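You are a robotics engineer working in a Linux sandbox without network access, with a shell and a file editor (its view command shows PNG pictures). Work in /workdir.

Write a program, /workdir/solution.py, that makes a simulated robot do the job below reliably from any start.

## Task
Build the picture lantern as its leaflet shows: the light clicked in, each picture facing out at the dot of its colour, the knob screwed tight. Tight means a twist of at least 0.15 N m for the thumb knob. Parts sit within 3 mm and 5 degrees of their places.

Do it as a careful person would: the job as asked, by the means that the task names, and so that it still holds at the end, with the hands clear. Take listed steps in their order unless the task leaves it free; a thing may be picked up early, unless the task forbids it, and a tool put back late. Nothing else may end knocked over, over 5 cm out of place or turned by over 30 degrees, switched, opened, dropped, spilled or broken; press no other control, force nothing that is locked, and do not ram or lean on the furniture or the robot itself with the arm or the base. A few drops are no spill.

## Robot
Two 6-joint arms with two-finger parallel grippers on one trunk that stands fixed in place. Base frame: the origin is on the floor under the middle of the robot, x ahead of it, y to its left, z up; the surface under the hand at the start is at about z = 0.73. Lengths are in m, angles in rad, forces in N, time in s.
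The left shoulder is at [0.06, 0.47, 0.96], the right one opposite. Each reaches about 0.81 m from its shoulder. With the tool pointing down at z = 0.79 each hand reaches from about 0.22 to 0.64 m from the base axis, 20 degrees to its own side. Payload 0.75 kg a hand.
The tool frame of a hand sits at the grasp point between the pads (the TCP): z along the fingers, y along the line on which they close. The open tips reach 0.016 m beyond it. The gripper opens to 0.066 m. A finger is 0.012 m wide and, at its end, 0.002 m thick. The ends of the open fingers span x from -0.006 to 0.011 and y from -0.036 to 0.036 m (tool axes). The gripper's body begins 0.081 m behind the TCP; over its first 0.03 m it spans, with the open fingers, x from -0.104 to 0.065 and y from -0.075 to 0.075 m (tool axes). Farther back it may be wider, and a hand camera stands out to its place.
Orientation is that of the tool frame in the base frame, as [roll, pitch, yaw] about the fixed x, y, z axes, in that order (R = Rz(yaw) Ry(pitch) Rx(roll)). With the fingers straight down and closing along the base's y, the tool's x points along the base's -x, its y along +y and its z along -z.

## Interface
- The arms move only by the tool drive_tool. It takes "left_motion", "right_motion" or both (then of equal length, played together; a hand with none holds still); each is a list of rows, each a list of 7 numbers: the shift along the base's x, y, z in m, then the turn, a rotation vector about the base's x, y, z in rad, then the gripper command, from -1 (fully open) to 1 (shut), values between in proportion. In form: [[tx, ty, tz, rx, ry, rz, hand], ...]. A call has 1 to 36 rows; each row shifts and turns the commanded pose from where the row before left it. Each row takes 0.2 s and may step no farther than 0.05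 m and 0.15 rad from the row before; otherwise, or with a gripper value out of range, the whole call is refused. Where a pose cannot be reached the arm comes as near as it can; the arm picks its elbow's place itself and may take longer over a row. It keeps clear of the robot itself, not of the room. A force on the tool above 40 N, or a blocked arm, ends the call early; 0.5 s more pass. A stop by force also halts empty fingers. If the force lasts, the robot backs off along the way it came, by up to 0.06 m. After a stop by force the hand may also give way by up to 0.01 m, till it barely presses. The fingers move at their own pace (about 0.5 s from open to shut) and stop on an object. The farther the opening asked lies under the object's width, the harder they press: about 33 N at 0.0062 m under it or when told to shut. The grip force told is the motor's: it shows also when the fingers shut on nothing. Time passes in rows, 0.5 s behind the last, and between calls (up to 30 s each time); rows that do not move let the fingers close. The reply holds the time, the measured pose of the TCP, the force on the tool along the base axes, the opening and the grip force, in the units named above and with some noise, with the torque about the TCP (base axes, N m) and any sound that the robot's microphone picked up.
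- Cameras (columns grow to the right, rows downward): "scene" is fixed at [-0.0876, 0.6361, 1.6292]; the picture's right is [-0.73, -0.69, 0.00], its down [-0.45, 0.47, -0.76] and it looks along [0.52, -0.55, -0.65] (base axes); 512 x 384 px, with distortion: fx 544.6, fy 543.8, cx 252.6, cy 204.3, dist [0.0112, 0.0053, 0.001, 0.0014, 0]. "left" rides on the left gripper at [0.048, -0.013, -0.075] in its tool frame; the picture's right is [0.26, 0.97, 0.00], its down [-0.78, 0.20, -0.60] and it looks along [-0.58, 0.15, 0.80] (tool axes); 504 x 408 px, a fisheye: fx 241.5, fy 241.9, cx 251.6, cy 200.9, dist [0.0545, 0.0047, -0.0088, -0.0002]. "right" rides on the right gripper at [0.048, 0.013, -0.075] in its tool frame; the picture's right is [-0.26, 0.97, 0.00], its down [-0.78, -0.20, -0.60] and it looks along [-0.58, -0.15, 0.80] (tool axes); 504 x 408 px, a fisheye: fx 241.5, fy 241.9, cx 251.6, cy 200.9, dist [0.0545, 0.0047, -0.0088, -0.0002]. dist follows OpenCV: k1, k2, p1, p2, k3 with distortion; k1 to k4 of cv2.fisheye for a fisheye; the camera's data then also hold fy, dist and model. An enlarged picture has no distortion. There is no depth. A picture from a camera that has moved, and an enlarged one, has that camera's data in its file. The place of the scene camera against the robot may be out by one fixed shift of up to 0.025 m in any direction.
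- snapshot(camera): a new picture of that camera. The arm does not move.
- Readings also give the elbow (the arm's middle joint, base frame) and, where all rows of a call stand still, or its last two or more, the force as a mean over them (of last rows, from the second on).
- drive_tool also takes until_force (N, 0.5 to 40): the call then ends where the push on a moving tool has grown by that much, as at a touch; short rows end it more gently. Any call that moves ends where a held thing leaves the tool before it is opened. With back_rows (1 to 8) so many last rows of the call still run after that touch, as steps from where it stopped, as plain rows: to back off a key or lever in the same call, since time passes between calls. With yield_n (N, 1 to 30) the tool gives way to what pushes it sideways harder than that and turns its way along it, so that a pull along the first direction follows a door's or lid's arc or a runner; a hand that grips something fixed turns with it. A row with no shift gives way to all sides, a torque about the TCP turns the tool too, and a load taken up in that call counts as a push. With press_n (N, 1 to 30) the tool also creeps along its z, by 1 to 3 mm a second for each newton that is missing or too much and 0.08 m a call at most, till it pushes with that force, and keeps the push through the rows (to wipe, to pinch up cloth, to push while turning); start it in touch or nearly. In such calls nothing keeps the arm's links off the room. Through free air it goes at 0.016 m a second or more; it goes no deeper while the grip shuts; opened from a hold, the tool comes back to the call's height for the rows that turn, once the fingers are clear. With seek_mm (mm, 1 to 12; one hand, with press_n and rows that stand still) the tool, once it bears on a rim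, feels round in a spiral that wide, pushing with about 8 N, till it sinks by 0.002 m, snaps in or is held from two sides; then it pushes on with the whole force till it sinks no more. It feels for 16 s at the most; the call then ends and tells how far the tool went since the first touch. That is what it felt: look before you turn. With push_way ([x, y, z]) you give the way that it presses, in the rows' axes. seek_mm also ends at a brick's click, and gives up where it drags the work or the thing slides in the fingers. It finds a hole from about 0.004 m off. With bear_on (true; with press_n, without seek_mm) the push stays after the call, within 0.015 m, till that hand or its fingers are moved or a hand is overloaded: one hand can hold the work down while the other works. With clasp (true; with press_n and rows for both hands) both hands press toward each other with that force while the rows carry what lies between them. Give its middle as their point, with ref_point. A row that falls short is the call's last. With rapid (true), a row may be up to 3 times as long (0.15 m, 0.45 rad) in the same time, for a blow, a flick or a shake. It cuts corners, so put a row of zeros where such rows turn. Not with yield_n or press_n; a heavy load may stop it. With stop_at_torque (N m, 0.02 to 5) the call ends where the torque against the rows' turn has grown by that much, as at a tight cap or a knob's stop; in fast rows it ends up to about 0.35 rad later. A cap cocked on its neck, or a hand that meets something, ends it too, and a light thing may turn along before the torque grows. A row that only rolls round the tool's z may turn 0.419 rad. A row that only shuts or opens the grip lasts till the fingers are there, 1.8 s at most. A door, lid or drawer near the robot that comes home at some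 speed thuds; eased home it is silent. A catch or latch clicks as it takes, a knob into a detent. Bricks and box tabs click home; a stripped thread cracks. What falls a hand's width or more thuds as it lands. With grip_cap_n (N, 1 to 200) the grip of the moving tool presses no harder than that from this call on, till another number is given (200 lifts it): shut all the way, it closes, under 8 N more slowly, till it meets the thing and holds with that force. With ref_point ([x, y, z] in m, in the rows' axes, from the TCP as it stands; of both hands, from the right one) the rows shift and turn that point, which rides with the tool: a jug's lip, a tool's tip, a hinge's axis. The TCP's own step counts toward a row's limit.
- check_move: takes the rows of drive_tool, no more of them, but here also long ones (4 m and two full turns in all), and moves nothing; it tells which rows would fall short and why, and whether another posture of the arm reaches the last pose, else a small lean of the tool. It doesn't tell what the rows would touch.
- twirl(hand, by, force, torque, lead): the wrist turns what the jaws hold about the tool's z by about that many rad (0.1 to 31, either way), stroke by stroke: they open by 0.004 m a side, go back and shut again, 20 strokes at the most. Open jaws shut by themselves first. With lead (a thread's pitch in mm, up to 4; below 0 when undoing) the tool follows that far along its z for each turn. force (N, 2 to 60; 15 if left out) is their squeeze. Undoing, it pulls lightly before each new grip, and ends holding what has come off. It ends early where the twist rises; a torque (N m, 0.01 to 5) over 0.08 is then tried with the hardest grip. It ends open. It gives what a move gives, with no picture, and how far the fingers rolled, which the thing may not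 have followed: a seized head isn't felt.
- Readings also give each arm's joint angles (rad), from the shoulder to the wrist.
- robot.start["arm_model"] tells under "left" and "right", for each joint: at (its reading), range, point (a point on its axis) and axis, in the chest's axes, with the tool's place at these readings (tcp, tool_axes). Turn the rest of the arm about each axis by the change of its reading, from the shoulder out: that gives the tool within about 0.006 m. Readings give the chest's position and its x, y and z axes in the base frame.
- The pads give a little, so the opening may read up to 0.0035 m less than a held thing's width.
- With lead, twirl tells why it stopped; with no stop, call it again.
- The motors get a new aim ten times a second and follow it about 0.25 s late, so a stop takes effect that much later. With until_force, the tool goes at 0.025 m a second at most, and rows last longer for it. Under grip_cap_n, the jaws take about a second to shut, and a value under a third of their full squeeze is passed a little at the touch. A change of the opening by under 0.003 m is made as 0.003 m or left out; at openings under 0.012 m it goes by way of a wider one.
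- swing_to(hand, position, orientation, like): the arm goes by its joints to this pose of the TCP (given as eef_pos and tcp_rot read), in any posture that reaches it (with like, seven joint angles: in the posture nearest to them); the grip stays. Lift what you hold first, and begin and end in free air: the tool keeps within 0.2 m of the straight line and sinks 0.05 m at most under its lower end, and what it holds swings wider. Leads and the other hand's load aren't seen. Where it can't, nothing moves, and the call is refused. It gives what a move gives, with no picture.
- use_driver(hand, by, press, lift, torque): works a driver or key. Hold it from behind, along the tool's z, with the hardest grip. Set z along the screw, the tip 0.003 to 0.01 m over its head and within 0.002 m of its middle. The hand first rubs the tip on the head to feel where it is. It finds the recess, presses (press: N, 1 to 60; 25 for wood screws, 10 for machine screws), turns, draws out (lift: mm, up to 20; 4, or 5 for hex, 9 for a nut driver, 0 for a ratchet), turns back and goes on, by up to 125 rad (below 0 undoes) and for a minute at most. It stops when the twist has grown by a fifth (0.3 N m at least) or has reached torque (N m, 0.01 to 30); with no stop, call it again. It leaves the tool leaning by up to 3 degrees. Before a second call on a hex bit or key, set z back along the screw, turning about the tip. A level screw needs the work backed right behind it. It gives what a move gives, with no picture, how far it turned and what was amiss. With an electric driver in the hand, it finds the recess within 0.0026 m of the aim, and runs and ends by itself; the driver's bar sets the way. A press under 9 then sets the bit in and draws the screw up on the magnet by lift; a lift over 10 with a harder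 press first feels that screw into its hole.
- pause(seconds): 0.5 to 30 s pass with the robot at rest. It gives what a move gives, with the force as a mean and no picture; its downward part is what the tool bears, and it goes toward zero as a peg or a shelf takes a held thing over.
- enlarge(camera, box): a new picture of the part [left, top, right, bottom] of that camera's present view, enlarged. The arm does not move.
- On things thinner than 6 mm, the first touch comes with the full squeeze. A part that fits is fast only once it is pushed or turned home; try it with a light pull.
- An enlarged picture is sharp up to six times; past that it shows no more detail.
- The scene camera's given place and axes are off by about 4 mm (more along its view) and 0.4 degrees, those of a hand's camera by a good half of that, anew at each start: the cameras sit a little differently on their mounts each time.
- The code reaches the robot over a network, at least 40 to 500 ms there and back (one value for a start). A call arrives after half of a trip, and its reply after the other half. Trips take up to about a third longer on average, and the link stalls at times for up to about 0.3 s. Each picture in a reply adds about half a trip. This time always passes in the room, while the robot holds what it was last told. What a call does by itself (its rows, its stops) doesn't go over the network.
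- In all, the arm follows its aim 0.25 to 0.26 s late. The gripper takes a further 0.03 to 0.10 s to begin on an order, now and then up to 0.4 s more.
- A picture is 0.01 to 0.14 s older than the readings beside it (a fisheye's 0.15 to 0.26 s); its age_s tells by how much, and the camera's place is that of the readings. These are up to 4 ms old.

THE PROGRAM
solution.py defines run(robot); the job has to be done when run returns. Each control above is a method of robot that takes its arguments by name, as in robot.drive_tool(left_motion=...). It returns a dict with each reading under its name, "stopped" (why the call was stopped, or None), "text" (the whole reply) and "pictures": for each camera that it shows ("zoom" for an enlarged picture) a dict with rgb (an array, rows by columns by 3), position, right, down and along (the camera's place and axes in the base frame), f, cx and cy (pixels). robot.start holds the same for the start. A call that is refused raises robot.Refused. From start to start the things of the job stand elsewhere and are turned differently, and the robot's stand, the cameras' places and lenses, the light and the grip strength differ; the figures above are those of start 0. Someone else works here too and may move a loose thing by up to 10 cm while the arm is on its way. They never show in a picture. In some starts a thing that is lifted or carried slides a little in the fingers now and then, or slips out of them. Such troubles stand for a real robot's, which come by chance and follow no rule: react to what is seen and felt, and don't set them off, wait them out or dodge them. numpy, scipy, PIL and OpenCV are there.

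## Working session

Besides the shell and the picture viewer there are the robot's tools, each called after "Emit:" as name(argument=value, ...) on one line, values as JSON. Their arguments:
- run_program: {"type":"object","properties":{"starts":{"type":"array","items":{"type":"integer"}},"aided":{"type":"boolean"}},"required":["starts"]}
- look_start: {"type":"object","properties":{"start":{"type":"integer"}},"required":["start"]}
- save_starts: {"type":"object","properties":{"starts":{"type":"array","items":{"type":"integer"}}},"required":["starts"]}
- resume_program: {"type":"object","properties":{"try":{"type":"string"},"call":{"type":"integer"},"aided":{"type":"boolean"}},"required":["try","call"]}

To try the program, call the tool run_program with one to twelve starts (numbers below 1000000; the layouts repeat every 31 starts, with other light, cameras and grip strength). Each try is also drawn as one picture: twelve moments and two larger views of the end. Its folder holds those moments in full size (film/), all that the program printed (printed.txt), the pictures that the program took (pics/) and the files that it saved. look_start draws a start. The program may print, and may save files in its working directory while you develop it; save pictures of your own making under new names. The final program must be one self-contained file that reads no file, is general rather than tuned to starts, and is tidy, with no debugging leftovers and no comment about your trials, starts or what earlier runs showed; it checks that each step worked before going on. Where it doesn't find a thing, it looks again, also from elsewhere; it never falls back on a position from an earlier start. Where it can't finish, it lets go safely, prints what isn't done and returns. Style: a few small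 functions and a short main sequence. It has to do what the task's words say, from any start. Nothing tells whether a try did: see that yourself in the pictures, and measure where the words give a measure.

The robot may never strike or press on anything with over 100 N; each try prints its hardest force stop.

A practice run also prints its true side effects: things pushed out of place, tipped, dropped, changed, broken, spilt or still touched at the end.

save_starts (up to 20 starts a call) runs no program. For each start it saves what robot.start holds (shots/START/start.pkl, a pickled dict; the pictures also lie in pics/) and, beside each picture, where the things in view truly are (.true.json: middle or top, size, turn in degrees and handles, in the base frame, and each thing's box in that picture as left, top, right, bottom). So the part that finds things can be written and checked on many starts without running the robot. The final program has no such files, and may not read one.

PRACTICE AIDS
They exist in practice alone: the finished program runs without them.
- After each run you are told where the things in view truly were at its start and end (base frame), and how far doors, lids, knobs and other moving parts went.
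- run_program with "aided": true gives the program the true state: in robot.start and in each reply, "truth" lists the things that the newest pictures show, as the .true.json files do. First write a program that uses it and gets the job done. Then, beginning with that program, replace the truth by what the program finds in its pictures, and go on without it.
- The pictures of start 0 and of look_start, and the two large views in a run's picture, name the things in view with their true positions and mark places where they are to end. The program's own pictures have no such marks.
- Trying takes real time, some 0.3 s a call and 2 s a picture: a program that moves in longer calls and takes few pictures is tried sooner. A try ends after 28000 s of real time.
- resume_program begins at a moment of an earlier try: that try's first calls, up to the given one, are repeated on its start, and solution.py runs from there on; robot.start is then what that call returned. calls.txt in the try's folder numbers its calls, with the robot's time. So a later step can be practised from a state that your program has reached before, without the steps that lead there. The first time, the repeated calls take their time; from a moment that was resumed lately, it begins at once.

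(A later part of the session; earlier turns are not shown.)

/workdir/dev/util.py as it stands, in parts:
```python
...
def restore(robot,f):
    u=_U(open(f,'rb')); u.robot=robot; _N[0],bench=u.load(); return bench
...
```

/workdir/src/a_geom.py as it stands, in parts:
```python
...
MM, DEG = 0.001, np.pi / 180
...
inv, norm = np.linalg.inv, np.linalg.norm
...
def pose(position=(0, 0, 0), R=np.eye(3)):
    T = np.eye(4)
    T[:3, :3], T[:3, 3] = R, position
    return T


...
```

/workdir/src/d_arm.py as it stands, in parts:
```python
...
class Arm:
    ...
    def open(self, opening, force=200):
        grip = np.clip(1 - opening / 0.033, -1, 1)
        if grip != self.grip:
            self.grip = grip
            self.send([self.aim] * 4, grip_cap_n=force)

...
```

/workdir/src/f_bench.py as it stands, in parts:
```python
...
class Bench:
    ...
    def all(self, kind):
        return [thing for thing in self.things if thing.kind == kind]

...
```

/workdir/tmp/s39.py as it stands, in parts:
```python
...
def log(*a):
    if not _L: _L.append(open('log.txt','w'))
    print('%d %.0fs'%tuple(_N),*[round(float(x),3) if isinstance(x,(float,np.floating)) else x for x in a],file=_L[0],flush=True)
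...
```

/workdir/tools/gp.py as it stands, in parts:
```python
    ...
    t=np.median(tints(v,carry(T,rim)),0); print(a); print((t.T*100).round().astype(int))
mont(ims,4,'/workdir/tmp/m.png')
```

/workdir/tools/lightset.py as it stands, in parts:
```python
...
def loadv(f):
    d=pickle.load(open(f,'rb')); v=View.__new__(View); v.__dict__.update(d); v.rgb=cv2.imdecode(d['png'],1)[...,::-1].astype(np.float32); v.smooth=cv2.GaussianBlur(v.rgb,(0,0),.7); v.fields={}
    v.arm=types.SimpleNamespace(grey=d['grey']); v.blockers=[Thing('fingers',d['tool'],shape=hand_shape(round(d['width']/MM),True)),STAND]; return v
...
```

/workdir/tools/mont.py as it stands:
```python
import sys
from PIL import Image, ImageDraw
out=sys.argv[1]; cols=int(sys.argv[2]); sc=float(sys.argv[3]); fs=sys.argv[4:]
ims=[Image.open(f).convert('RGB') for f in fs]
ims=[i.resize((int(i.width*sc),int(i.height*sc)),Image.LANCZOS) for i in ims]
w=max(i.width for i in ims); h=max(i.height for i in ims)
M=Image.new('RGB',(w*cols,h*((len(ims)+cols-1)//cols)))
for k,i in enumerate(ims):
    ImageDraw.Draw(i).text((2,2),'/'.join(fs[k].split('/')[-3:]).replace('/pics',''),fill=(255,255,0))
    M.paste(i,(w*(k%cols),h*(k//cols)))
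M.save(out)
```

```bash
cd /workdir; grep -E "spot .* (light|tray)" runs/058_start100/log.txt | awk '$1<135' | cut -c1-120; for r in runs/058_start{20,41,45}; do grep -E "spot .* (light|tray)" $r/log.txt | cut -c1-120; echo; done; cat > tmp/x.py <<'EOF'
import sys; sys.path.insert(0,'tools')
from lightset import *
ims=[]
for f in sorted(glob.glob('runs/058_start100/v/*.pkl')):
    n=int(os.path.basename(f)[:4])
    if 70<=n<=112:
        v=loadv(f)
        if v.fisheye:
            im=np.zeros((504,504,3),np.uint8); im[:408]=v.rgb[...,::-1]; cv2.putText(im,str(n),(5,430),0,.6,(0,255,255)); ims.append(im)
ims=ims[:4]+[cv2.imread(glob.glob('runs/058_start100/o/%04d_spot_*.png'%n)[0]) for n in(75,83)]
cv2.imwrite('tmp/m.png',cv2.resize(np.vstack([np.hstack(ims[:3]),np.hstack(ims[3:6])]),None,fx=.8,fy=.8))
EOF
python3 tmp/x.py
```

```text
74 181s spot [74] light q0.68 at [ 345.5 -563.1  747.7] tilt 90.0 yaw 20.0; 0.771 0.868 True
75 181s spot [75] light q0.45 at [ 421.6 -575.5  773.1] tilt 90.0 yaw -90.8; 0.996 0.0 True
76 181s spot [76] light q0.70 at [435.3  13.2 775.7] tilt 176.6 yaw 179.8; 0.781 1.0 True
83 181s spot [83] tray q0.78 at [ 556.8 -163.9  744.6] tilt 1.8 yaw -1.2; 0.655 0.681 True
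87 199s spot [87] light q0.43 at [152.  201.3 745.6] tilt 95.9 yaw 179.9; 0.429 1.0 True
88 199s spot [88] light q0.29 at [ 246.1 -459.8  763.1] tilt 91.1 yaw -107.8; 0.907 0.541 True
89 199s spot [89] light q0.44 at [436.5 -78.9 705.1] tilt 2.5 yaw 0.1; 0.996 0.07 True
97 212s spot [97] light q0.13 at [376.7 528.6 752. ] tilt 89.9 yaw 97.0; 0.995 0.627 True
98 212s spot [98] light q0.77 at [421.7 -83.9 757.6] tilt 90.9 yaw -118.2; 0.655 1.0 True
99 212s spot [99] light q0.46 at [574.   40.4 733.5] tilt 87.2 yaw -43.7; 0.411 0.0 True
106 222s spot [106] light q0.46 at [471.  323.7 752.1] tilt 92.1 yaw 17.2; 0.839 0.031 True
107 222s spot [107] light q0.29 at [ 410.8 -276.5  737.9] tilt 83.7 yaw -0.8; 0.995 0.136 True
108 222s spot [108] light q0.18 at [ 425.9 -340.3  788.7] tilt 90.4 yaw 25.6; 0.56 0.0 True
112 230s spot [112] light q0.44 at [ 421.6 -575.8  774.4] tilt 88.6 yaw 10.7; 0.996 0.0 True
113 230s spot [113] light q0.68 at [ 344.3 -564.9  747.1] tilt 88.9 yaw -59.4; 0.806 0.774 True
114 230s spot [114] light q0.74 at [431.7   2.5 782.5] tilt 176.9 yaw 179.7; 0.75 0.992 True
118 238s spot [118] light q0.60 at [ 228.3 -475.7  780. ] tilt 90.9 yaw -157.1; 0.406 1.0 True
119 238s spot [119] light q0.41 at [152.  202.6 747.5] tilt 96.6 yaw 179.7; 0.435 1.0 True
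120 238s spot [120] light q0.23 at [ 394.5 -208.9  743.8] tilt 89.8 yaw 32.2; 0.995 0.0 True
124 246s spot [124] light q0.61 at [153.8 482.2 739.1] tilt 93.8 yaw 179.6; 0.607 1.0 True
125 246s spot [125] light q0.30 at [434.1 453.5 772.1] tilt 90.1 yaw 147.9; 0.994 0.256 True
126 246s spot [126] light q0.55 at [459.2 277.4 768.8] tilt 94.3 yaw 86.7; 0.995 0.0 True
130 254s spot [130] light q0.28 at [202.9 -37.8 751.6] tilt 90.1 yaw 117.0; 0.69 0.989 True
131 254s spot [131] light q0.54 at [ 558.3 -554.9  774.3] tilt 177.0 yaw -179.7; 0.694 0.126 True
132 254s spot [132] light q0.35 at [ 515.7 -340.6  739.8] tilt 90.4 yaw -114.2; 0.995 0.236 True
75 173s spot [75] light q0.54 at [ 371.3 -553.2  719.2] tilt 88.9 yaw 167.3; 0.995 0.426 True
76 173s spot [76] light q0.36 at [472.1  11.6 760.3] tilt 90.6 yaw -153.1; 0.995 0.381 True
77 173s spot [77] light q0.97 at [ 537.9 -238.6  734.6] tilt 0.2 yaw -1.0; 0.996 0.232 True
84 173s spot [84] tray q0.58 at [ 587.8 -165.   752.1] tilt 2.6 yaw 172.1; 0.816 0.655 True
85 173s spot [85] tray q0.66 at [632.4  30.4 790. ] tilt 2.6 yaw 90.6; 0.44 0.198 True
92 190s spot [92] tray q0.74 at [ 574.1 -168.3  760.3] tilt 0.4 yaw -0.2; 0.829 0.587 True

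72 160s spot [72] light q0.94 at [ 515.6 -363.6  732.9] tilt 0.0 yaw -1.1; 0.996 0.437 True
75 160s spot [75] tray q0.92 at [ 608.5 -197.1  729.9] tilt 0.3 yaw -0.0; 0.714 0.859 True

79 188s spot [79] light q0.79 at [ 476.9 -322.6  766.4] tilt 176.4 yaw 179.5; 0.994 0.974 True
80 188s spot [80] light q0.80 at [438.5  -5.  732.6] tilt 172.7 yaw -179.7; 0.994 0.34 True
81 188s spot [81] light q0.42 at [ 400.1 -578.6  752.6] tilt 87.3 yaw -98.8; 0.995 0.742 True
88 188s spot [88] tray q0.93 at [ 555.7 -234.9  731.8] tilt 0.2 yaw -2.3; 0.442 0.874 True
93 204s spot [93] light q0.10 at [202.7 181.6 735. ] tilt 89.7 yaw 142.4; 0.725 0.699 True
94 204s spot [94] light q0.04 at [ 193.2 -421.9  742.3] tilt 90.0 yaw -160.0; 0.868 1.0 True
95 204s spot [95] light q0.68 at [ 462.  -313.3  766.4] tilt 86.7 yaw -30.5; 0.777 0.433 True
102 204s spot [102] tray q0.82 at [ 550.4 -239.7  736.6] tilt 4.4 yaw 176.0; 0.833 0.795 True
106 217s spot [106] light q0.22 at [378.5 584.1 772.5] tilt 89.3 yaw -93.4; 0.731 0.873 True
107 217s spot [107] light q0.78 at [435.6 -64.6 742.8] tilt 174.8 yaw 179.6; 0.995 0.647 True
108 217s spot [108] light q0.72 at [427.9 -19.4 780. ] tilt 178.2 yaw -179.1; 0.995 0.634 True
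118 229s spot [118] light q0.54 at [464.6 328.4 753.7] tilt 92.0 yaw 11.0; 0.914 0.175 True
119 229s spot [119] light q0.40 at [ 407.1 -288.3  747.4] tilt 87.6 yaw -1.3; 0.982 0.055 True
120 229s spot [120] light q0.52 at [634.4 177.6 732.2] tilt 91.5 yaw 152.4; 0.476 0.162 True
130 240s spot [130] light q0.83 at [436.1  -4.3 733. ] tilt 172.6 yaw -179.8; 0.994 0.23 True
131 240s spot [131] light q0.53 at [ 355.5 -604.1  753.7] tilt 91.4 yaw -108.1; 0.879 0.995 True
132 240s spot [132] light q0.78 at [ 474.4 -321.9  767.1] tilt 177.9 yaw -179.7; 0.994 0.938 True
142 252s spot [142] light q0.94 at [ 499.4 -416.4  761.1] tilt 178.8 yaw -179.3; 0.652 0.891 True
```

View /workdir/tmp/m.png

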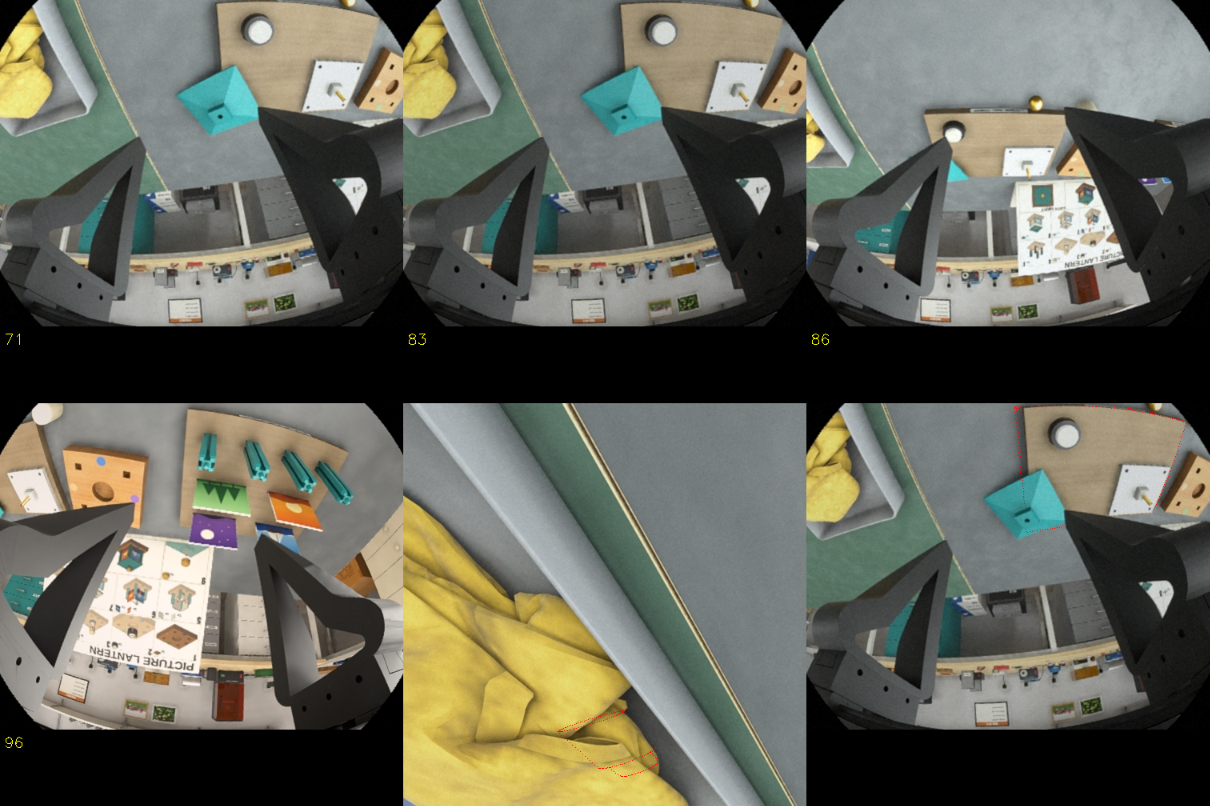

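```bash
cd /workdir; grep -E "spot .* (globe|knob)" runs/058_start45/log.txt | awk '{split($6,a,"q"); if (a[2]>0.8) print}' | cut -c1-120; python3 tools/mont.py tmp/m.png 4 0.6 runs/058_start45/o/0079_spot*.png runs/058_start45/o/0080_spot*.png runs/058_start45/o/0130_spot*.png runs/058_start45/o/0142_spot*.png; cat > tmp/x.py <<'EOF'
import sys,re; sys.path.insert(0,'tools')
from lightset import *
for r in('058_start100','058_start45','058_start20','058_start41','055_start98','055_start72'):
  for f in sorted(glob.glob('runs/%s/v/*.pkl'%r))[10:80]:
    v=loadv(f)
    if v.fisheye:
        yy,xx=np.mgrid[:v.size[1],:v.size[0]]; R=np.hypot(xx-v.centre[0],yy-v.centre[1]); top=yy<200
        print(r,v.focal.round(),[int(np.median(v.rgb[top&(abs(R-k)<2)][:,1])) for k in range(240,310,8)]); break
# quality and paint share of true and false light fits
T=[];F=[]
for r in sorted(glob.glob('runs/0[45]*_start*')):
    if not os.path.exists(r+'/ck_cal.pkl') or not os.path.exists(r+'/ck_find.pkl'): continue
    try: b=restore(None,r+'/ck_find.pkl')
    except: continue
    n=[int(l.split()[1]) for l in open(r+'/ck.txt') if l.startswith('find')][0]; t,=b.all('light')
    for l in open(r+'/log.txt'):
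        m=re.match(r'(\d+) \S+ spot \S+ light q(\S+) at \[(.*)\] tilt (\S+) yaw \S+; (\S+) (\S+)',l)
        if m and int(m[1])<=n and float(m[2])>.75 and float(m[5])>.6:
            p=np.array(m[3].split(),float)*MM; (T if norm((p-t.pose[:3,3])[:2])<.025 else F).append((float(m[2]),float(m[6]),int(float(m[4])),int(p[2]*1e3)))
print('true',sorted(T)); print('false',sorted(F))
EOF
python3 tmp/x.py
```

```text
83 188s spot [83] globe q0.82 at [ 627.4 -178.   764.9] tilt 40.6 yaw -3.8; 0.402 0.17 True
133 240s spot [133] globe q0.84 at [ 616.4 -183.8  773.7] tilt 38.3 yaw -3.3; 0.351 0.225 True
155 268s spot [155] knob q0.93 at [ 403.5 -120.4  750.4] tilt 179.4 yaw 179.6; 0.991 0.292 True
058_start100 [242. 242.] [167, 168, 170, 180, 183, 174, 2, 0, 0]
058_start45 [242. 242.] [108, 109, 115, 115, 114, 116, 0, 0, 0]
058_start20 [242. 242.] [142, 140, 145, 150, 152, 155, 1, 0, 0]
058_start41 [242. 242.] [143, 140, 149, 147, 149, 145, 1, 0, 0]
055_start98 [242. 242.] [165, 163, 169, 177, 178, 193, 2, 0, 0]
055_start72 [242. 242.] [161, 159, 171, 169, 174, 171, 7, 0, 0]
true [(0.81, 0.396, 0, 731), (0.81, 0.53, 0, 741), (0.82, 0.446, 1, 739), (0.83, 0.37, 1, 734), (0.83, 0.85, 6, 703), (0.84, 0.272, 1, 737), (0.84, 0.417, 1, 736), (0.84, 0.492, 1, 735), (0.84, 0.494, 0, 731), (0.84, 0.56, 0, 738), (0.84, 0.57, 1, 741), (0.85, 0.474, 1, 732), (0.85, 0.574, 1, 739), (0.85, 0.644, 1, 737), (0.89, 0.336, 1, 735), (0.9, 0.336, 0, 734), (0.91, 0.144, 0, 730), (0.91, 0.371, 1, 738), (0.91, 0.508, 0, 734), (0.92, 0.879, 178, 763), (0.93, 0.222, 1, 736), (0.93, 0.333, 1, 736), (0.93, 0.43, 1, 735), (0.93, 0.483, 0, 730), (0.94, 0.403, 0, 736), (0.94, 0.404, 1, 735), (0.94, 0.437, 0, 732), (0.95, 0.348, 1, 736), (0.95, 0.391, 0, 736), (0.95, 0.394, 0, 731), (0.96, 0.26, 0, 737), (0.98,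 0.258, 0, 735), (0.98, 0.429, 0, 737), (0.98, 0.462, 0, 736), (0.98, 0.479, 0, 735)]
false [(0.76, 1.0, 89, 755), (0.77, 1.0, 90, 757), (0.78, 1.0, 177, 764), (0.81, 0.288, 172, 734)]
```

View /workdir/tmp/m.png

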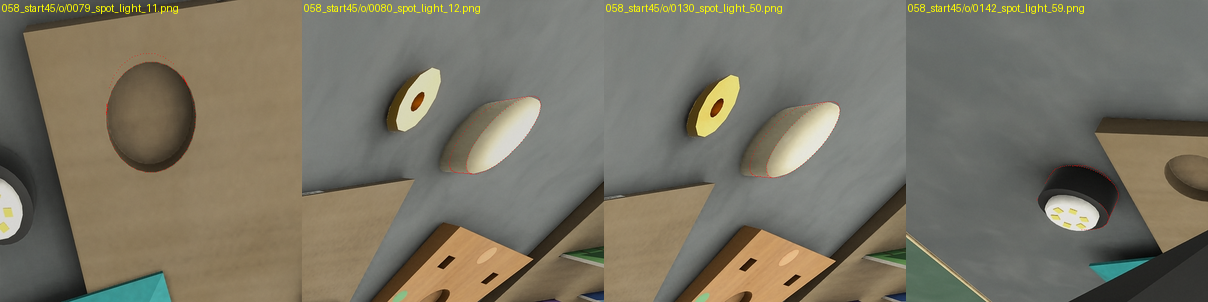

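```bash
cd /workdir && ls && ls src tools runs | head -100 && md5sum solution.py tmp/final_v2.py && wc -l solution.py && diff solution.py tmp/final_v2.py
```

```text
dev
pics
runs
shots
solution.py
src
start0
tmp
tools
runs:
001_start0
003_start0
004_start0
005_start0
005_start1
005_start2
005_start3
006_start1
007_start0
007_start1
007_start2
008_start0
008_start14
008_start17
008_start4
008_start5
008_start8
009_start14
009_start4
009_start8
010_start0
010_start8
011_start0
011_start8
012_start0
012_start8
013_start0
013_start8
014_start3
014_start8
015_start8
016_start8
017_start0
017_start1
017_start15
018_start0
019_start0
019_start1
019_start15
019_start8
020_start15
020_start8
021_start15
021_start8
022_start15
023_start15
024_start15
025_start15
025_start8
026_start15
027_start15
028_start15
029_start15
030_start15
031_start15
032_start15
033_start15
034_start15
035_start0
035_start8
036_start8
037_start15
037_start17
037_start4
037_start8
038_start1
038_start13
038_start14
038_start15
038_start19
038_start2
038_start4
038_start5
039_start1
039_start10
039_start11
039_start13
039_start14
039_start19
039_start2
039_start4
039_start5
039_start6
039_start7
039_start9
040_start14
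041_start10
041_start11
041_start12
041_start14
041_start16
041_start18
041_start3
041_start4
041_start8
041_start9
042_start8
043_start8
044_start8
77752d1440598c864119b30531564c7d  solution.py
869cb9602e902ab6f3e3f690676e389d  tmp/final_v2.py
1856 solution.py
783c783
<     """Places on the table where the picture has a patch of this kind's colour and size; the light's white top counts with its dark body."""
---
>     """Places on the table where the picture has a patch of this kind's colour and size."""
786,789c786
<     mask, size = painted(view, kind, grid), round(PAINTS[kind][0] * MM / step)
<     if kind == "light":
<         mask |= painted(view, "globe", grid) & (cv2.blur(mask.astype(np.float32), (size, size)) > 0.05)
<     mask &= norm(grid - view.pose[:3, 3], axis=2) < 0.5
---
>     mask = painted(view, kind, grid) & (norm(grid - view.pose[:3, 3], axis=2) < 0.5)
790a788
>     size = round(PAINTS[kind][0] * MM / step)
792c790
<     score, found = inner - (1.3 if kind == "light" else 0.8) * outer, []
---
>     score, found = inner - 0.8 * outer, []
```

```bash
cd /workdir && cat src/e_kinds.py && cat src/f_bench.py
```

```text
# ---------------------------------------------------------------- what is known of the parts

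TABLE, BOARD = 0.73, 0.017
WORKPLACE = np.array([0.285, 0.025, TABLE])
STAND = Thing("stand", shape=box((-200, -700, 600), (177, 700, 842)))
TOP = Thing("table", shape=box((190, -900, 600), (900, 900, 730)))
LEAFLET = Thing("leaflet", shape=Shape(20).solid(square((100, 400), 730, (800, 0)), square((40, 400), 1010, (860, 0))))
POST_ROW = -70
IN_RACK = ([("post", pose(np.array([POST_ROW, y, 5]) * MM)) for y in (-90, -30, 30, 90)]
           + [("panel", pose(np.array([x, y, 5]) * MM, rot(np.pi * Z))) for x in (0, 72.5) for y in (-60, 60)])
SHAPES["kit"] = functools.reduce(lambda kit, part: kit.add(SHAPES[part[0]], part[1]), IN_RACK, Shape().add(SHAPES["rack"]))

# how many turns about z look alike; the tilts it may rest in; where it is gripped, its width there, the greatest lean of the grip
Kind = collections.namedtuple("Kind", "turns tilts point width lean", defaults=(None,) * 3)
KINDS = {
    "kit": Kind(1, (0,)), "rack": Kind(2, (0,)), "tray": Kind(2, (0,)),
    "base": Kind(4, (0,), (48.7, 0, 21.5), 52.6, 50), "post": Kind(4, (0, 25, 90), (0, 0, 68), 18, 120),
    "panel": Kind(2, (0,), (0, 0, 58), 3, 40), "plate": Kind(4, (0, 10), (0, 0, 17), 24, 50),
    "roof": Kind(4, (0, 10), (0, 0, 30.5), 32, 50), "light": Kind(360, (0, 90, 180), (0, 0, 19.5), 44, 180),
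    "globe": Kind(360, (0, 40, 90, 180), (0, 0, 21), 39, 180), "knob": Kind(360, (0, 45, 90, 180), (0, 0, 7.5), 27, 180),
}

# size of a patch (mm), and its least and greatest redness, yellowness and brightness
PAINTS = {
    "base": (130, (0.15, 0.26, -0.4), (0.7, 0.9, 1)), "tray": (200, (0.08, 0.13, -0.6), (0.3, 0.4, 0.4)),
    "kit": (150, (-9, -0.25, -1.5), (-0.35, 0.25, 0.1)), "post": (25, (-9, -0.25, -1.5), (-0.35, 0.25, 0.1)),
    "plate": (100, (-0.1, -0.1, 0.2), (0.14, 0.28, 1)), "roof": (100, (-9, -0.25, -0.3), (-0.25, 0.25, 1)),
    "light": (44, (-0.3, -0.3, -9), (0.3, 0.3, -0.45)), "globe": (38, (-0.1, -0.05, 0.1), (0.14, 0.3, 1)),
    "knob": (26, (-0.1, 0.42, -2), (0.8, 9, 1)),
}
HUES = {"orange": (0.6, 0.8), "green": (-0.65, 0.75), "purple": (0.5, -0.85), "blue": (-0.75, -0.65)}


def alike(kind, T, most=360):
    """All poses that look like this one."""
    count = min(KINDS[kind].turns, most)
    turns = np.tile(np.eye(4), (count, 1, 1))
    turns[:, :3, :3] = spin(Z, np.arange(count) * 2 * np.pi / count)
    return T @ turns


def likest(kind, T, reference):
    poses = alike(kind, T)
    return poses[np.einsum("nij,ij->n", poses[:, :3, :3], reference[:3, :3]).argmax()]


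def resting(kind, spot, angle, heading, spun=0.0, level=TABLE):
    """The pose of a thing with its middle over a spot, tipped by an angle toward a heading."""
    shape, R = SHAPES[kind], rot(heading * Z) @ rot(angle * Y) @ rot((spun - heading * (angle < 1)) * Z)
    return pose([*(spot[:2] - (R @ shape.middle)[:2]), level - (shape.corners @ R[2]).min()], R)


def attitudes(kind, spot):
    """The poses in which a thing may be found at a spot."""
    turns, poses = KINDS[kind].turns, []
    for angle in KINDS[kind].tilts:
        headings = [0] if angle % 180 == 0 else range(0, 360, 90 if angle < 20 else 10 if kind == "post" else 24)
        spins = range(0, 360 // turns, 9) if angle < 20 else [0]
        poses += [resting(kind, spot, *np.radians([angle, heading, spun])) for heading in headings for spun in spins]
    return poses


def tints(view, points):
    """Redness, yellowness and brightness where these points show."""
    r, g, b = np.moveaxis(np.log((view.sample(view.project(points)) + 4) / view.arm.grey), -1, 0)
    return np.stack([r - g, g - b, g], -1)


def painted(view, kind, points):
    shades = tints(view, points)
    return ((shades > PAINTS[kind][1]) & (shades < PAINTS[kind][2])).all(-1)


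def spots(view, kind, others):
    """Places on the table where the picture has a patch of this kind's colour and size; the light's white top counts with its dark body."""
    step, height = 0.004, TABLE + SHAPES[kind].middle[2] + BOARD / 2
    grid = np.stack(np.meshgrid(np.arange(0.2, 0.65 + SHAPES[kind].radius, step), np.arange(-0.62, 0.62, step), [height]), -1)[:, :, 0]
    mask, size = painted(view, kind, grid), round(PAINTS[kind][0] * MM / step)
    if kind == "light":
        mask |= painted(view, "globe", grid) & (cv2.blur(mask.astype(np.float32), (size, size)) > 0.05)
    mask &= norm(grid - view.pose[:3, 3], axis=2) < 0.5
    mask[mask] = view.shows(grid[mask], others)
    inner, outer = (cv2.blur(mask.astype(np.float32), (n, n)) for n in (size, 2 * size))
    score, found = inner - (1.3 if kind == "light" else 0.8) * outer, []
    while len(found) < 3 and score.max() > 0.07:
        found.append(grid.reshape(-1, 3)[score.argmax()])
        score[norm(grid - found[-1], axis=2) < PAINTS[kind][0] * MM] = 0
    return found


def paint_share(view, thing, others):
    """How much of the thing shows its kind's colour."""
    points = outline(view, thing, others)[0]
    if len(points) < 10:
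        return 0.0
    return painted(view, thing.kind, carry(thing.pose, 0.8 * points + 0.2 * thing.shape.middle)[None]).mean()


def shade(views, points, others):
    """The usual tint of these points where they show; grey if they never do."""
    found = np.concatenate([tints(view, points[None])[0, view.shows(points, others)] for view in views])
    return np.median(found, 0) if len(found) else np.zeros(3)


def colour_names(shades):
    """The four colours, matched to four measured tints."""
    hues = unit(np.array(shades)[:, :2])
    return max(itertools.permutations(HUES), key=lambda names: sum(hue @ HUES[name] for hue, name in zip(hues, names)))


# ---------------------------------------------------------------- the bench: finding things and getting about

def plausible(trial, others):
    """Whether what was fitted lies on the table, not under it, and isn't a thing that is known already."""
    twins = [other for other in others if other.kind == trial.kind and norm(other.middle - trial.middle) < 0.02]
    return not twins and trial.corners[:, 2].min() > TABLE - 0.03


def coloured(view, trial, others):
    """Whether what was fitted has its kind's colour."""
    return trial.kind == "kit" or paint_share(view, trial, others) > (0.3 if trial.kind == "post" else 0.05)


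class Bench:
    """The two arms and all things that have been found."""

    def __init__(self, robot):
        self.arms = self.left, self.right = Arm(robot, "left"), Arm(robot, "right")
        self.things, self.panels, self.reserved, self.mismatch = [], {}, [WORKPLACE], np.eye(4)
        self.base = self.rack = self.rack_home = self.worker = None
        self.dots, self.margin = np.zeros((4, 3)), 0.004

    def all(self, kind):
        return [thing for thing in self.things if thing.kind == kind]

    def partner(self, arm):
        return self.right if arm is self.left else self.left

    def nearer(self, point):
        """The free arm that is nearest to a point."""
        return min(self.arms, key=lambda arm: (arm.held is not None, norm(point - arm.shoulder)))

    def obstacles(self, *but):
        return [thing for thing in self.things if thing not in but] + [STAND, TOP]

    def rested(self, kind, T):
        """The pose, lifted till the thing doesn't reach into the table or the tray, which has a pocket for the light."""
        corners, floor = carry(T, SHAPES[kind].corners), TABLE
        for tray in self.all("tray") if kind not in ("light", "tray") else ():
            floor = TABLE + BOARD * (np.abs(carry(inv(tray.pose), corners)[:, :2]) < SHAPES["tray"].corners[0, :2] - 0.008).all(1)
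        return raised(T, max(0, np.max(floor - corners[:, 2])))

    def gaps(self, arm, T, obstacles):
        bodies = [(arm.hand.shape, T)] + ([(arm.held.shape, T @ arm.held.local)] if arm.held else [])
        return np.array([min(thing.gap(*body) for body in bodies) for thing in obstacles])

    def route(self, arm, goal):
        """Joint angles of the corners of the lowest way to the goal: straight up, across with room to spare, and straight down."""
        obstacles = self.obstacles(arm.held) + [LEAFLET, self.partner(arm).hand]
        near = [np.minimum(0.02, self.gaps(arm, T, obstacles) - 0.004) for T in (arm.pose, goal)]

        def free(corners, need):
            return all((self.gaps(arm, arm.forward(q), obstacles) >= need).all() for q in (*corners, *sweep(corners, 0.025)))

        for room, home, height in itertools.product((0.035, 0.02, np.minimum(*near)), ([], [arm.home]), (0, 0.86, 0.92, 0.98, 1.04, 1.1)):
            first, last = (raised(T, max(0, height - T[2, 3])) for T in (arm.pose, goal))
            corners = [arm.q] + [arm.inverse(T).clip(LOWEST, HIGHEST) for T in (first, *home, last, goal)]
            if free(corners[1:-1], room) and free(corners[:2], near[0]) and free(corners[-2:], near[1]):
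                log("route", np.max(room), len(home), height) if np.max(room) < 0.03 else 0  # DEV
                return corners

    def drive(self, arm, goal):
        """Go round everything to the goal; tells whether there was a way."""
        corners = self.gaps(arm, goal, [self.partner(arm).hand])[0] > 0.02 and self.route(arm, goal)
        if not corners:
            return False
        path = sweep(corners)
        try:
            if len(path) > 9:
                arm.follow(path[:-3])
                path = path[-3:]
            arm.follow(path)
        except OutOfReach:
            return False
        note_travel(arm, goal)  # DEV
        return True

    def travel(self, arm, goal):
        """Go to the goal; while there is no way, the hands go home in turn to make room."""
        for mover in (self.partner(arm), arm, self.partner(arm)):
            if self.drive(arm, goal):
                return
            log("MAKE WAY", mover.name, "for", arm.name) if mover is arm else 0  # DEV
            self.drive(mover, mover.home)
        if not self.drive(arm, goal):
            raise Failure("there is no free way for the " + arm.name + " hand")

    def viewpoints(self, arm, target, distances, headings=(0, 0.5, -0.5, 1, -1), leans=(0.3, 0.1, 0.5, 0.7), rolls=(0,)):
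        """Poses from which the hand camera has a clear view of the target."""
        ahead, others = bearing(target - arm.shoulder), self.obstacles(arm.held) + [LEAFLET]
        for distance, heading, lean, roll in itertools.product(distances, headings, leans, rolls):
            T = arm.facing(target, distance, ahead + heading, lean, roll)
            if arm.ease(T) > 0.08 and self.gaps(arm, T, others).min() > 0.04:
                yield T

    @staticmethod
    def clearest(arm, poses, points, others):
        """The first of the poses from which about the fewest of these points are hidden."""
        def hidden(T):
            return round(6 * np.any([other.hides((T @ arm.mount)[:3, 3], points) for other in (STAND, *others)], 0).mean())

        return sorted(poses, key=hidden)[:1]

    def spot(self, arm, view, kind):
        """The thing of this kind in a wide picture, checked in an enlarged one."""
        for place in spots(view, kind, self.things):
            reach = SHAPES[kind].radius
            close = arm.picture(place + circle(1.2 * reach / MM + 20, 0) * MM)
            guesses = [self.rested(kind, T @ pose(-POST_ROW * MM * X * (kind == "kit"))) for T in attitudes(kind, place)]
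            trials = locate([close], Thing(kind), guesses, 0.02 + 0.45 * reach, others=self.things, keep=6, level=kind == "kit")
            for trial in trials:
                note_fit("spot", [close], [trial], self.things, exposure(close, trial, self.things), paint_share(view, trial, self.things), trial is trials[0])  # DEV
                clear = trial.quality > 0.7 + 0.003 / reach and exposure(close, trial, self.things) > 0.6
                if clear and plausible(trial, self.things) and coloured(view, trial, self.things) and trial.corners[:, 2].min() < 0.78:
                    return trial

    def find(self, kinds, first=()):
        """Look over the table, from more and more places, till one thing of each kind is found."""
        found = {}
        targets = [(x, y, 0.75) for x, y in ((0.57, 0.28), (0.57, 0.03), (0.57, -0.33), (0.38, -0.14), (0.36, 0.2), (0.36, -0.4))]
        for heading, target in itertools.product((0, 0.7, -0.7), np.array([*first, *targets])):
            arm = self.nearer(target)
            towards = heading - 0.6 * bearing(target - arm.shoulder)
            for T in itertools.islice(self.viewpoints(arm, target, (0.33, 0.4), (towards, heading, 0)), 1):
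                arm.open(0.066)
                self.travel(arm, T)
                view = arm.picture()
                for kind in kinds:
                    if kind not in found and (thing := self.spot(arm, view, kind)):
                        found[kind] = thing
                        self.things.append(thing)
            if len(found) == len(kinds):
                return [found[kind] for kind in kinds]
        raise Failure("can't find the " + ", ".join(kind for kind in kinds if kind not in found))

    def views(self, thing):
        """Pictures of a thing from two sides, in which it shows well."""
        arm, middle, views = self.nearer(thing.middle), thing.middle, []
        others = [other for other in self.things if thing not in (other, other.carrier)]
        distances = 0.17 + thing.shape.radius * 1.3 + np.array([0, 0.06, 0.12])
        arm.open(0.066)
        for side, leans in ((1, (0.6, 0.4, 0.2)), (-1, (0.3, 0.5, 0.1, 0.7))):
            poses = self.viewpoints(arm, middle, distances, side * np.array([0.7, 0.4, 1.1, 0.1]), leans)
            for T in self.clearest(arm, itertools.islice(poses, 16), carry(thing.pose, thing.shape.points[::9]), others):
                self.travel(arm, T)
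                views.append(arm.picture(middle + circle(thing.shape.radius / MM + 22, 0) * MM))
        return views

    def likeliest(self, thing, views, others):
        """The best fit among all the ways in which a thing may lie, if there is any. The views are set to agree with it."""
        guesses = [self.rested(thing.kind, T) for T in (thing.pose, *attitudes(thing.kind, thing.middle))]
        told, fits = [view.pose for view in views], []
        for _, group in itertools.groupby(guesses, lambda T: tilt(T).round(2)):
            for trial in locate(views[:1], thing, list(group), 0.025, (0.02, 0.2), others):
                triangulate(views, trial, others)
                sunk = (self.rested(thing.kind, trial.pose) - trial.pose)[2, 3]
                fits.append((merit(views, trial, others) * (1 - 25 * max(0, sunk - 0.003)), trial, [view.pose for view in views]))
                for view, T in zip(views, told):
                    view.pose = T
        _, best, poses = max(fits, key=lambda found: found[0], default=(0, None, told))
        self.fits = [(round(m, 2), round(tilt(t.pose) / DEG), round(t.quality, 2)) for m, t, _ in sorted(fits, key=lambda f: -f[0])]  # DEV
        for view, T in zip(views, poses):
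            view.pose = T
        return best

    def inspect(self, thing):
        """Learn a thing's place and attitude; look for it if it is gone. Returns the pictures."""
        others = [other for other in self.things if other is not thing]
        for _ in range(3):
            views = self.views(thing)
            if best := views and self.likeliest(thing, views, others):
                note_fit("inspect", views, [best], others)  # DEV
                clear = best.quality > (0.55 if thing.kind == "kit" else 0.67) and plausible(best, others)
                if clear and (thing.kind != "post" or any(coloured(view, best, others) for view in views)):
                    thing.pose = self.rested(thing.kind, likest(thing.kind, best.pose, thing.pose))
                    return views
            if thing.kind not in PAINTS:
                break
            self.things.remove(thing)
            try:
                found, = self.find([thing.kind], [thing.middle * [1, 1, 0] + 0.75 * Z])
                thing.carrier, thing.pose = None, likest(thing.kind, found.pose, thing.pose)
                self.things.remove(found)
            finally:
                self.things.append(thing)
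        raise Failure("can't make out how the " + thing.kind + " lies")


def fit_mount(arm):
    """Find where the camera truly sits on the hand, from the pads at two openings."""
    shifts = []
    for opening in (0.04, 0.066):
        arm.open(opening)
        pads = pad_shape(arm.width)
        view = arm.picture(carry(arm.pose, pads.corners * [1, 1, 0.6]))
        tool, view.blockers = view.pose @ inv(arm.mount), []
        trials = [Thing("pads", tool @ pose(np.array(shift) * 0.002), shape=pads) for shift in itertools.product((1, -1), repeat=3)]
        for trial in trials:
            fit([view], [trial], {trial: (0.004, 0.002)}, (24, 12, 6, 3))
        best = max(trials, key=lambda trial: trial.quality)
        shifts.append((inv(best.pose) @ tool)[:3, 3] * (best.quality > 0.5))
        note_fit("pads", [view], [best], (), shifts[-1] * 1e3)  # DEV
    arm.mount = pose(np.mean(shifts, 0)) @ arm.mount


def spread_out(arm, poses, count):
    """Those of the poses that differ most in their joint angles, in an order for a short trip."""
    angles, chosen = arm.inverse(np.array(poses)) * [1, 1.5, 1.5, 1, 1, 0.6], [0]
    while len(chosen) < min(count, len(poses)):
        chosen.append(norm(angles[:, None] - angles[chosen], axis=2).min(1).argmax())
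    return [poses[i] for i in sorted(chosen, key=lambda i: angles[i, 5])]


def calibrate(bench, base):
    """Learn the errors of both arms' joints from views of the base."""
    sights = []
    for arm in bench.arms:
        poses = list(bench.viewpoints(arm, base.middle, (0.28, 0.38), leans=(0.45, 0.2, 0.75), rolls=(0, 1.3, -1.3)))
        for T in spread_out(arm, poses, 7):
            bench.travel(arm, T)
            view = arm.picture(base.middle + circle(130, 0) * MM)
            guesses = [base.pose @ turned(angle * Z) for angle in (0, 0.07, -0.07, 0.14, -0.14)]
            sights += [(view, inv(view.pose) @ trial.pose) for trial in locate([view], base, guesses, 0.045)[:1] if trial.quality > 0.75]

    def misfit(x):
        place = nudged(level, x[20:])
        bench.left.errors, bench.right.errors = x[:10], x[10:20]
        misses = [between(place, view.arm.register(view).pose @ seen) / np.repeat([0.001, 0.004], 2 * [3]) for view, seen in sights]
        return np.r_[np.concatenate(misses), x / np.r_[np.tile(np.repeat([0.012, 0.04, 0.02], (3, 3, 4)), 2), 1, 1, 5e-4, 1e-3, 1e-3, 1]]

    level = resting("base", base.middle, 0, 0, bearing(base.pose[:3, 0]))
    solution = least_squares(misfit, np.zeros(26), x_scale=0.01, loss="soft_l1").x
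    misses = misfit(solution)[:-26].reshape(-1, 6)
    log("calibration", len(sights), solution * 1e3, misses.std(0))  # DEV
    base.pose = nudged(level, solution[20:])
    for arm in bench.arms:
        arm.renew()
    return all(sum(view.arm is arm and np.abs(miss).max() < 3 for (view, _), miss in zip(sights, misses)) > 4 for arm in bench.arms)
```

```bash
cd /workdir && ls src && wc -l src/* && grep -n "resting(" src/*.py && grep -n "def survey_parts" -A75 src/*.py | cut -d- -f3- | head -150
```

```text
__pycache__
a_geom.py
b_shape.py
b_shape2.py
c_view.py
d_arm.py
e_kinds.py
f_bench.py
g_skills.py
h_seat.py
h_zknob.py
i_steps.py
j_main.py
      0 src/__pycache__
     69 src/a_geom.py
     83 src/b_shape.py
    114 src/b_shape2.py
    191 src/c_view.py
    252 src/d_arm.py
    110 src/e_kinds.py
    240 src/f_bench.py
    170 src/g_skills.py
    263 src/h_seat.py
    174 src/h_zknob.py
    145 src/i_steps.py
     80 src/j_main.py
   1891 totalwc: src/__pycache__: Is a directory
```

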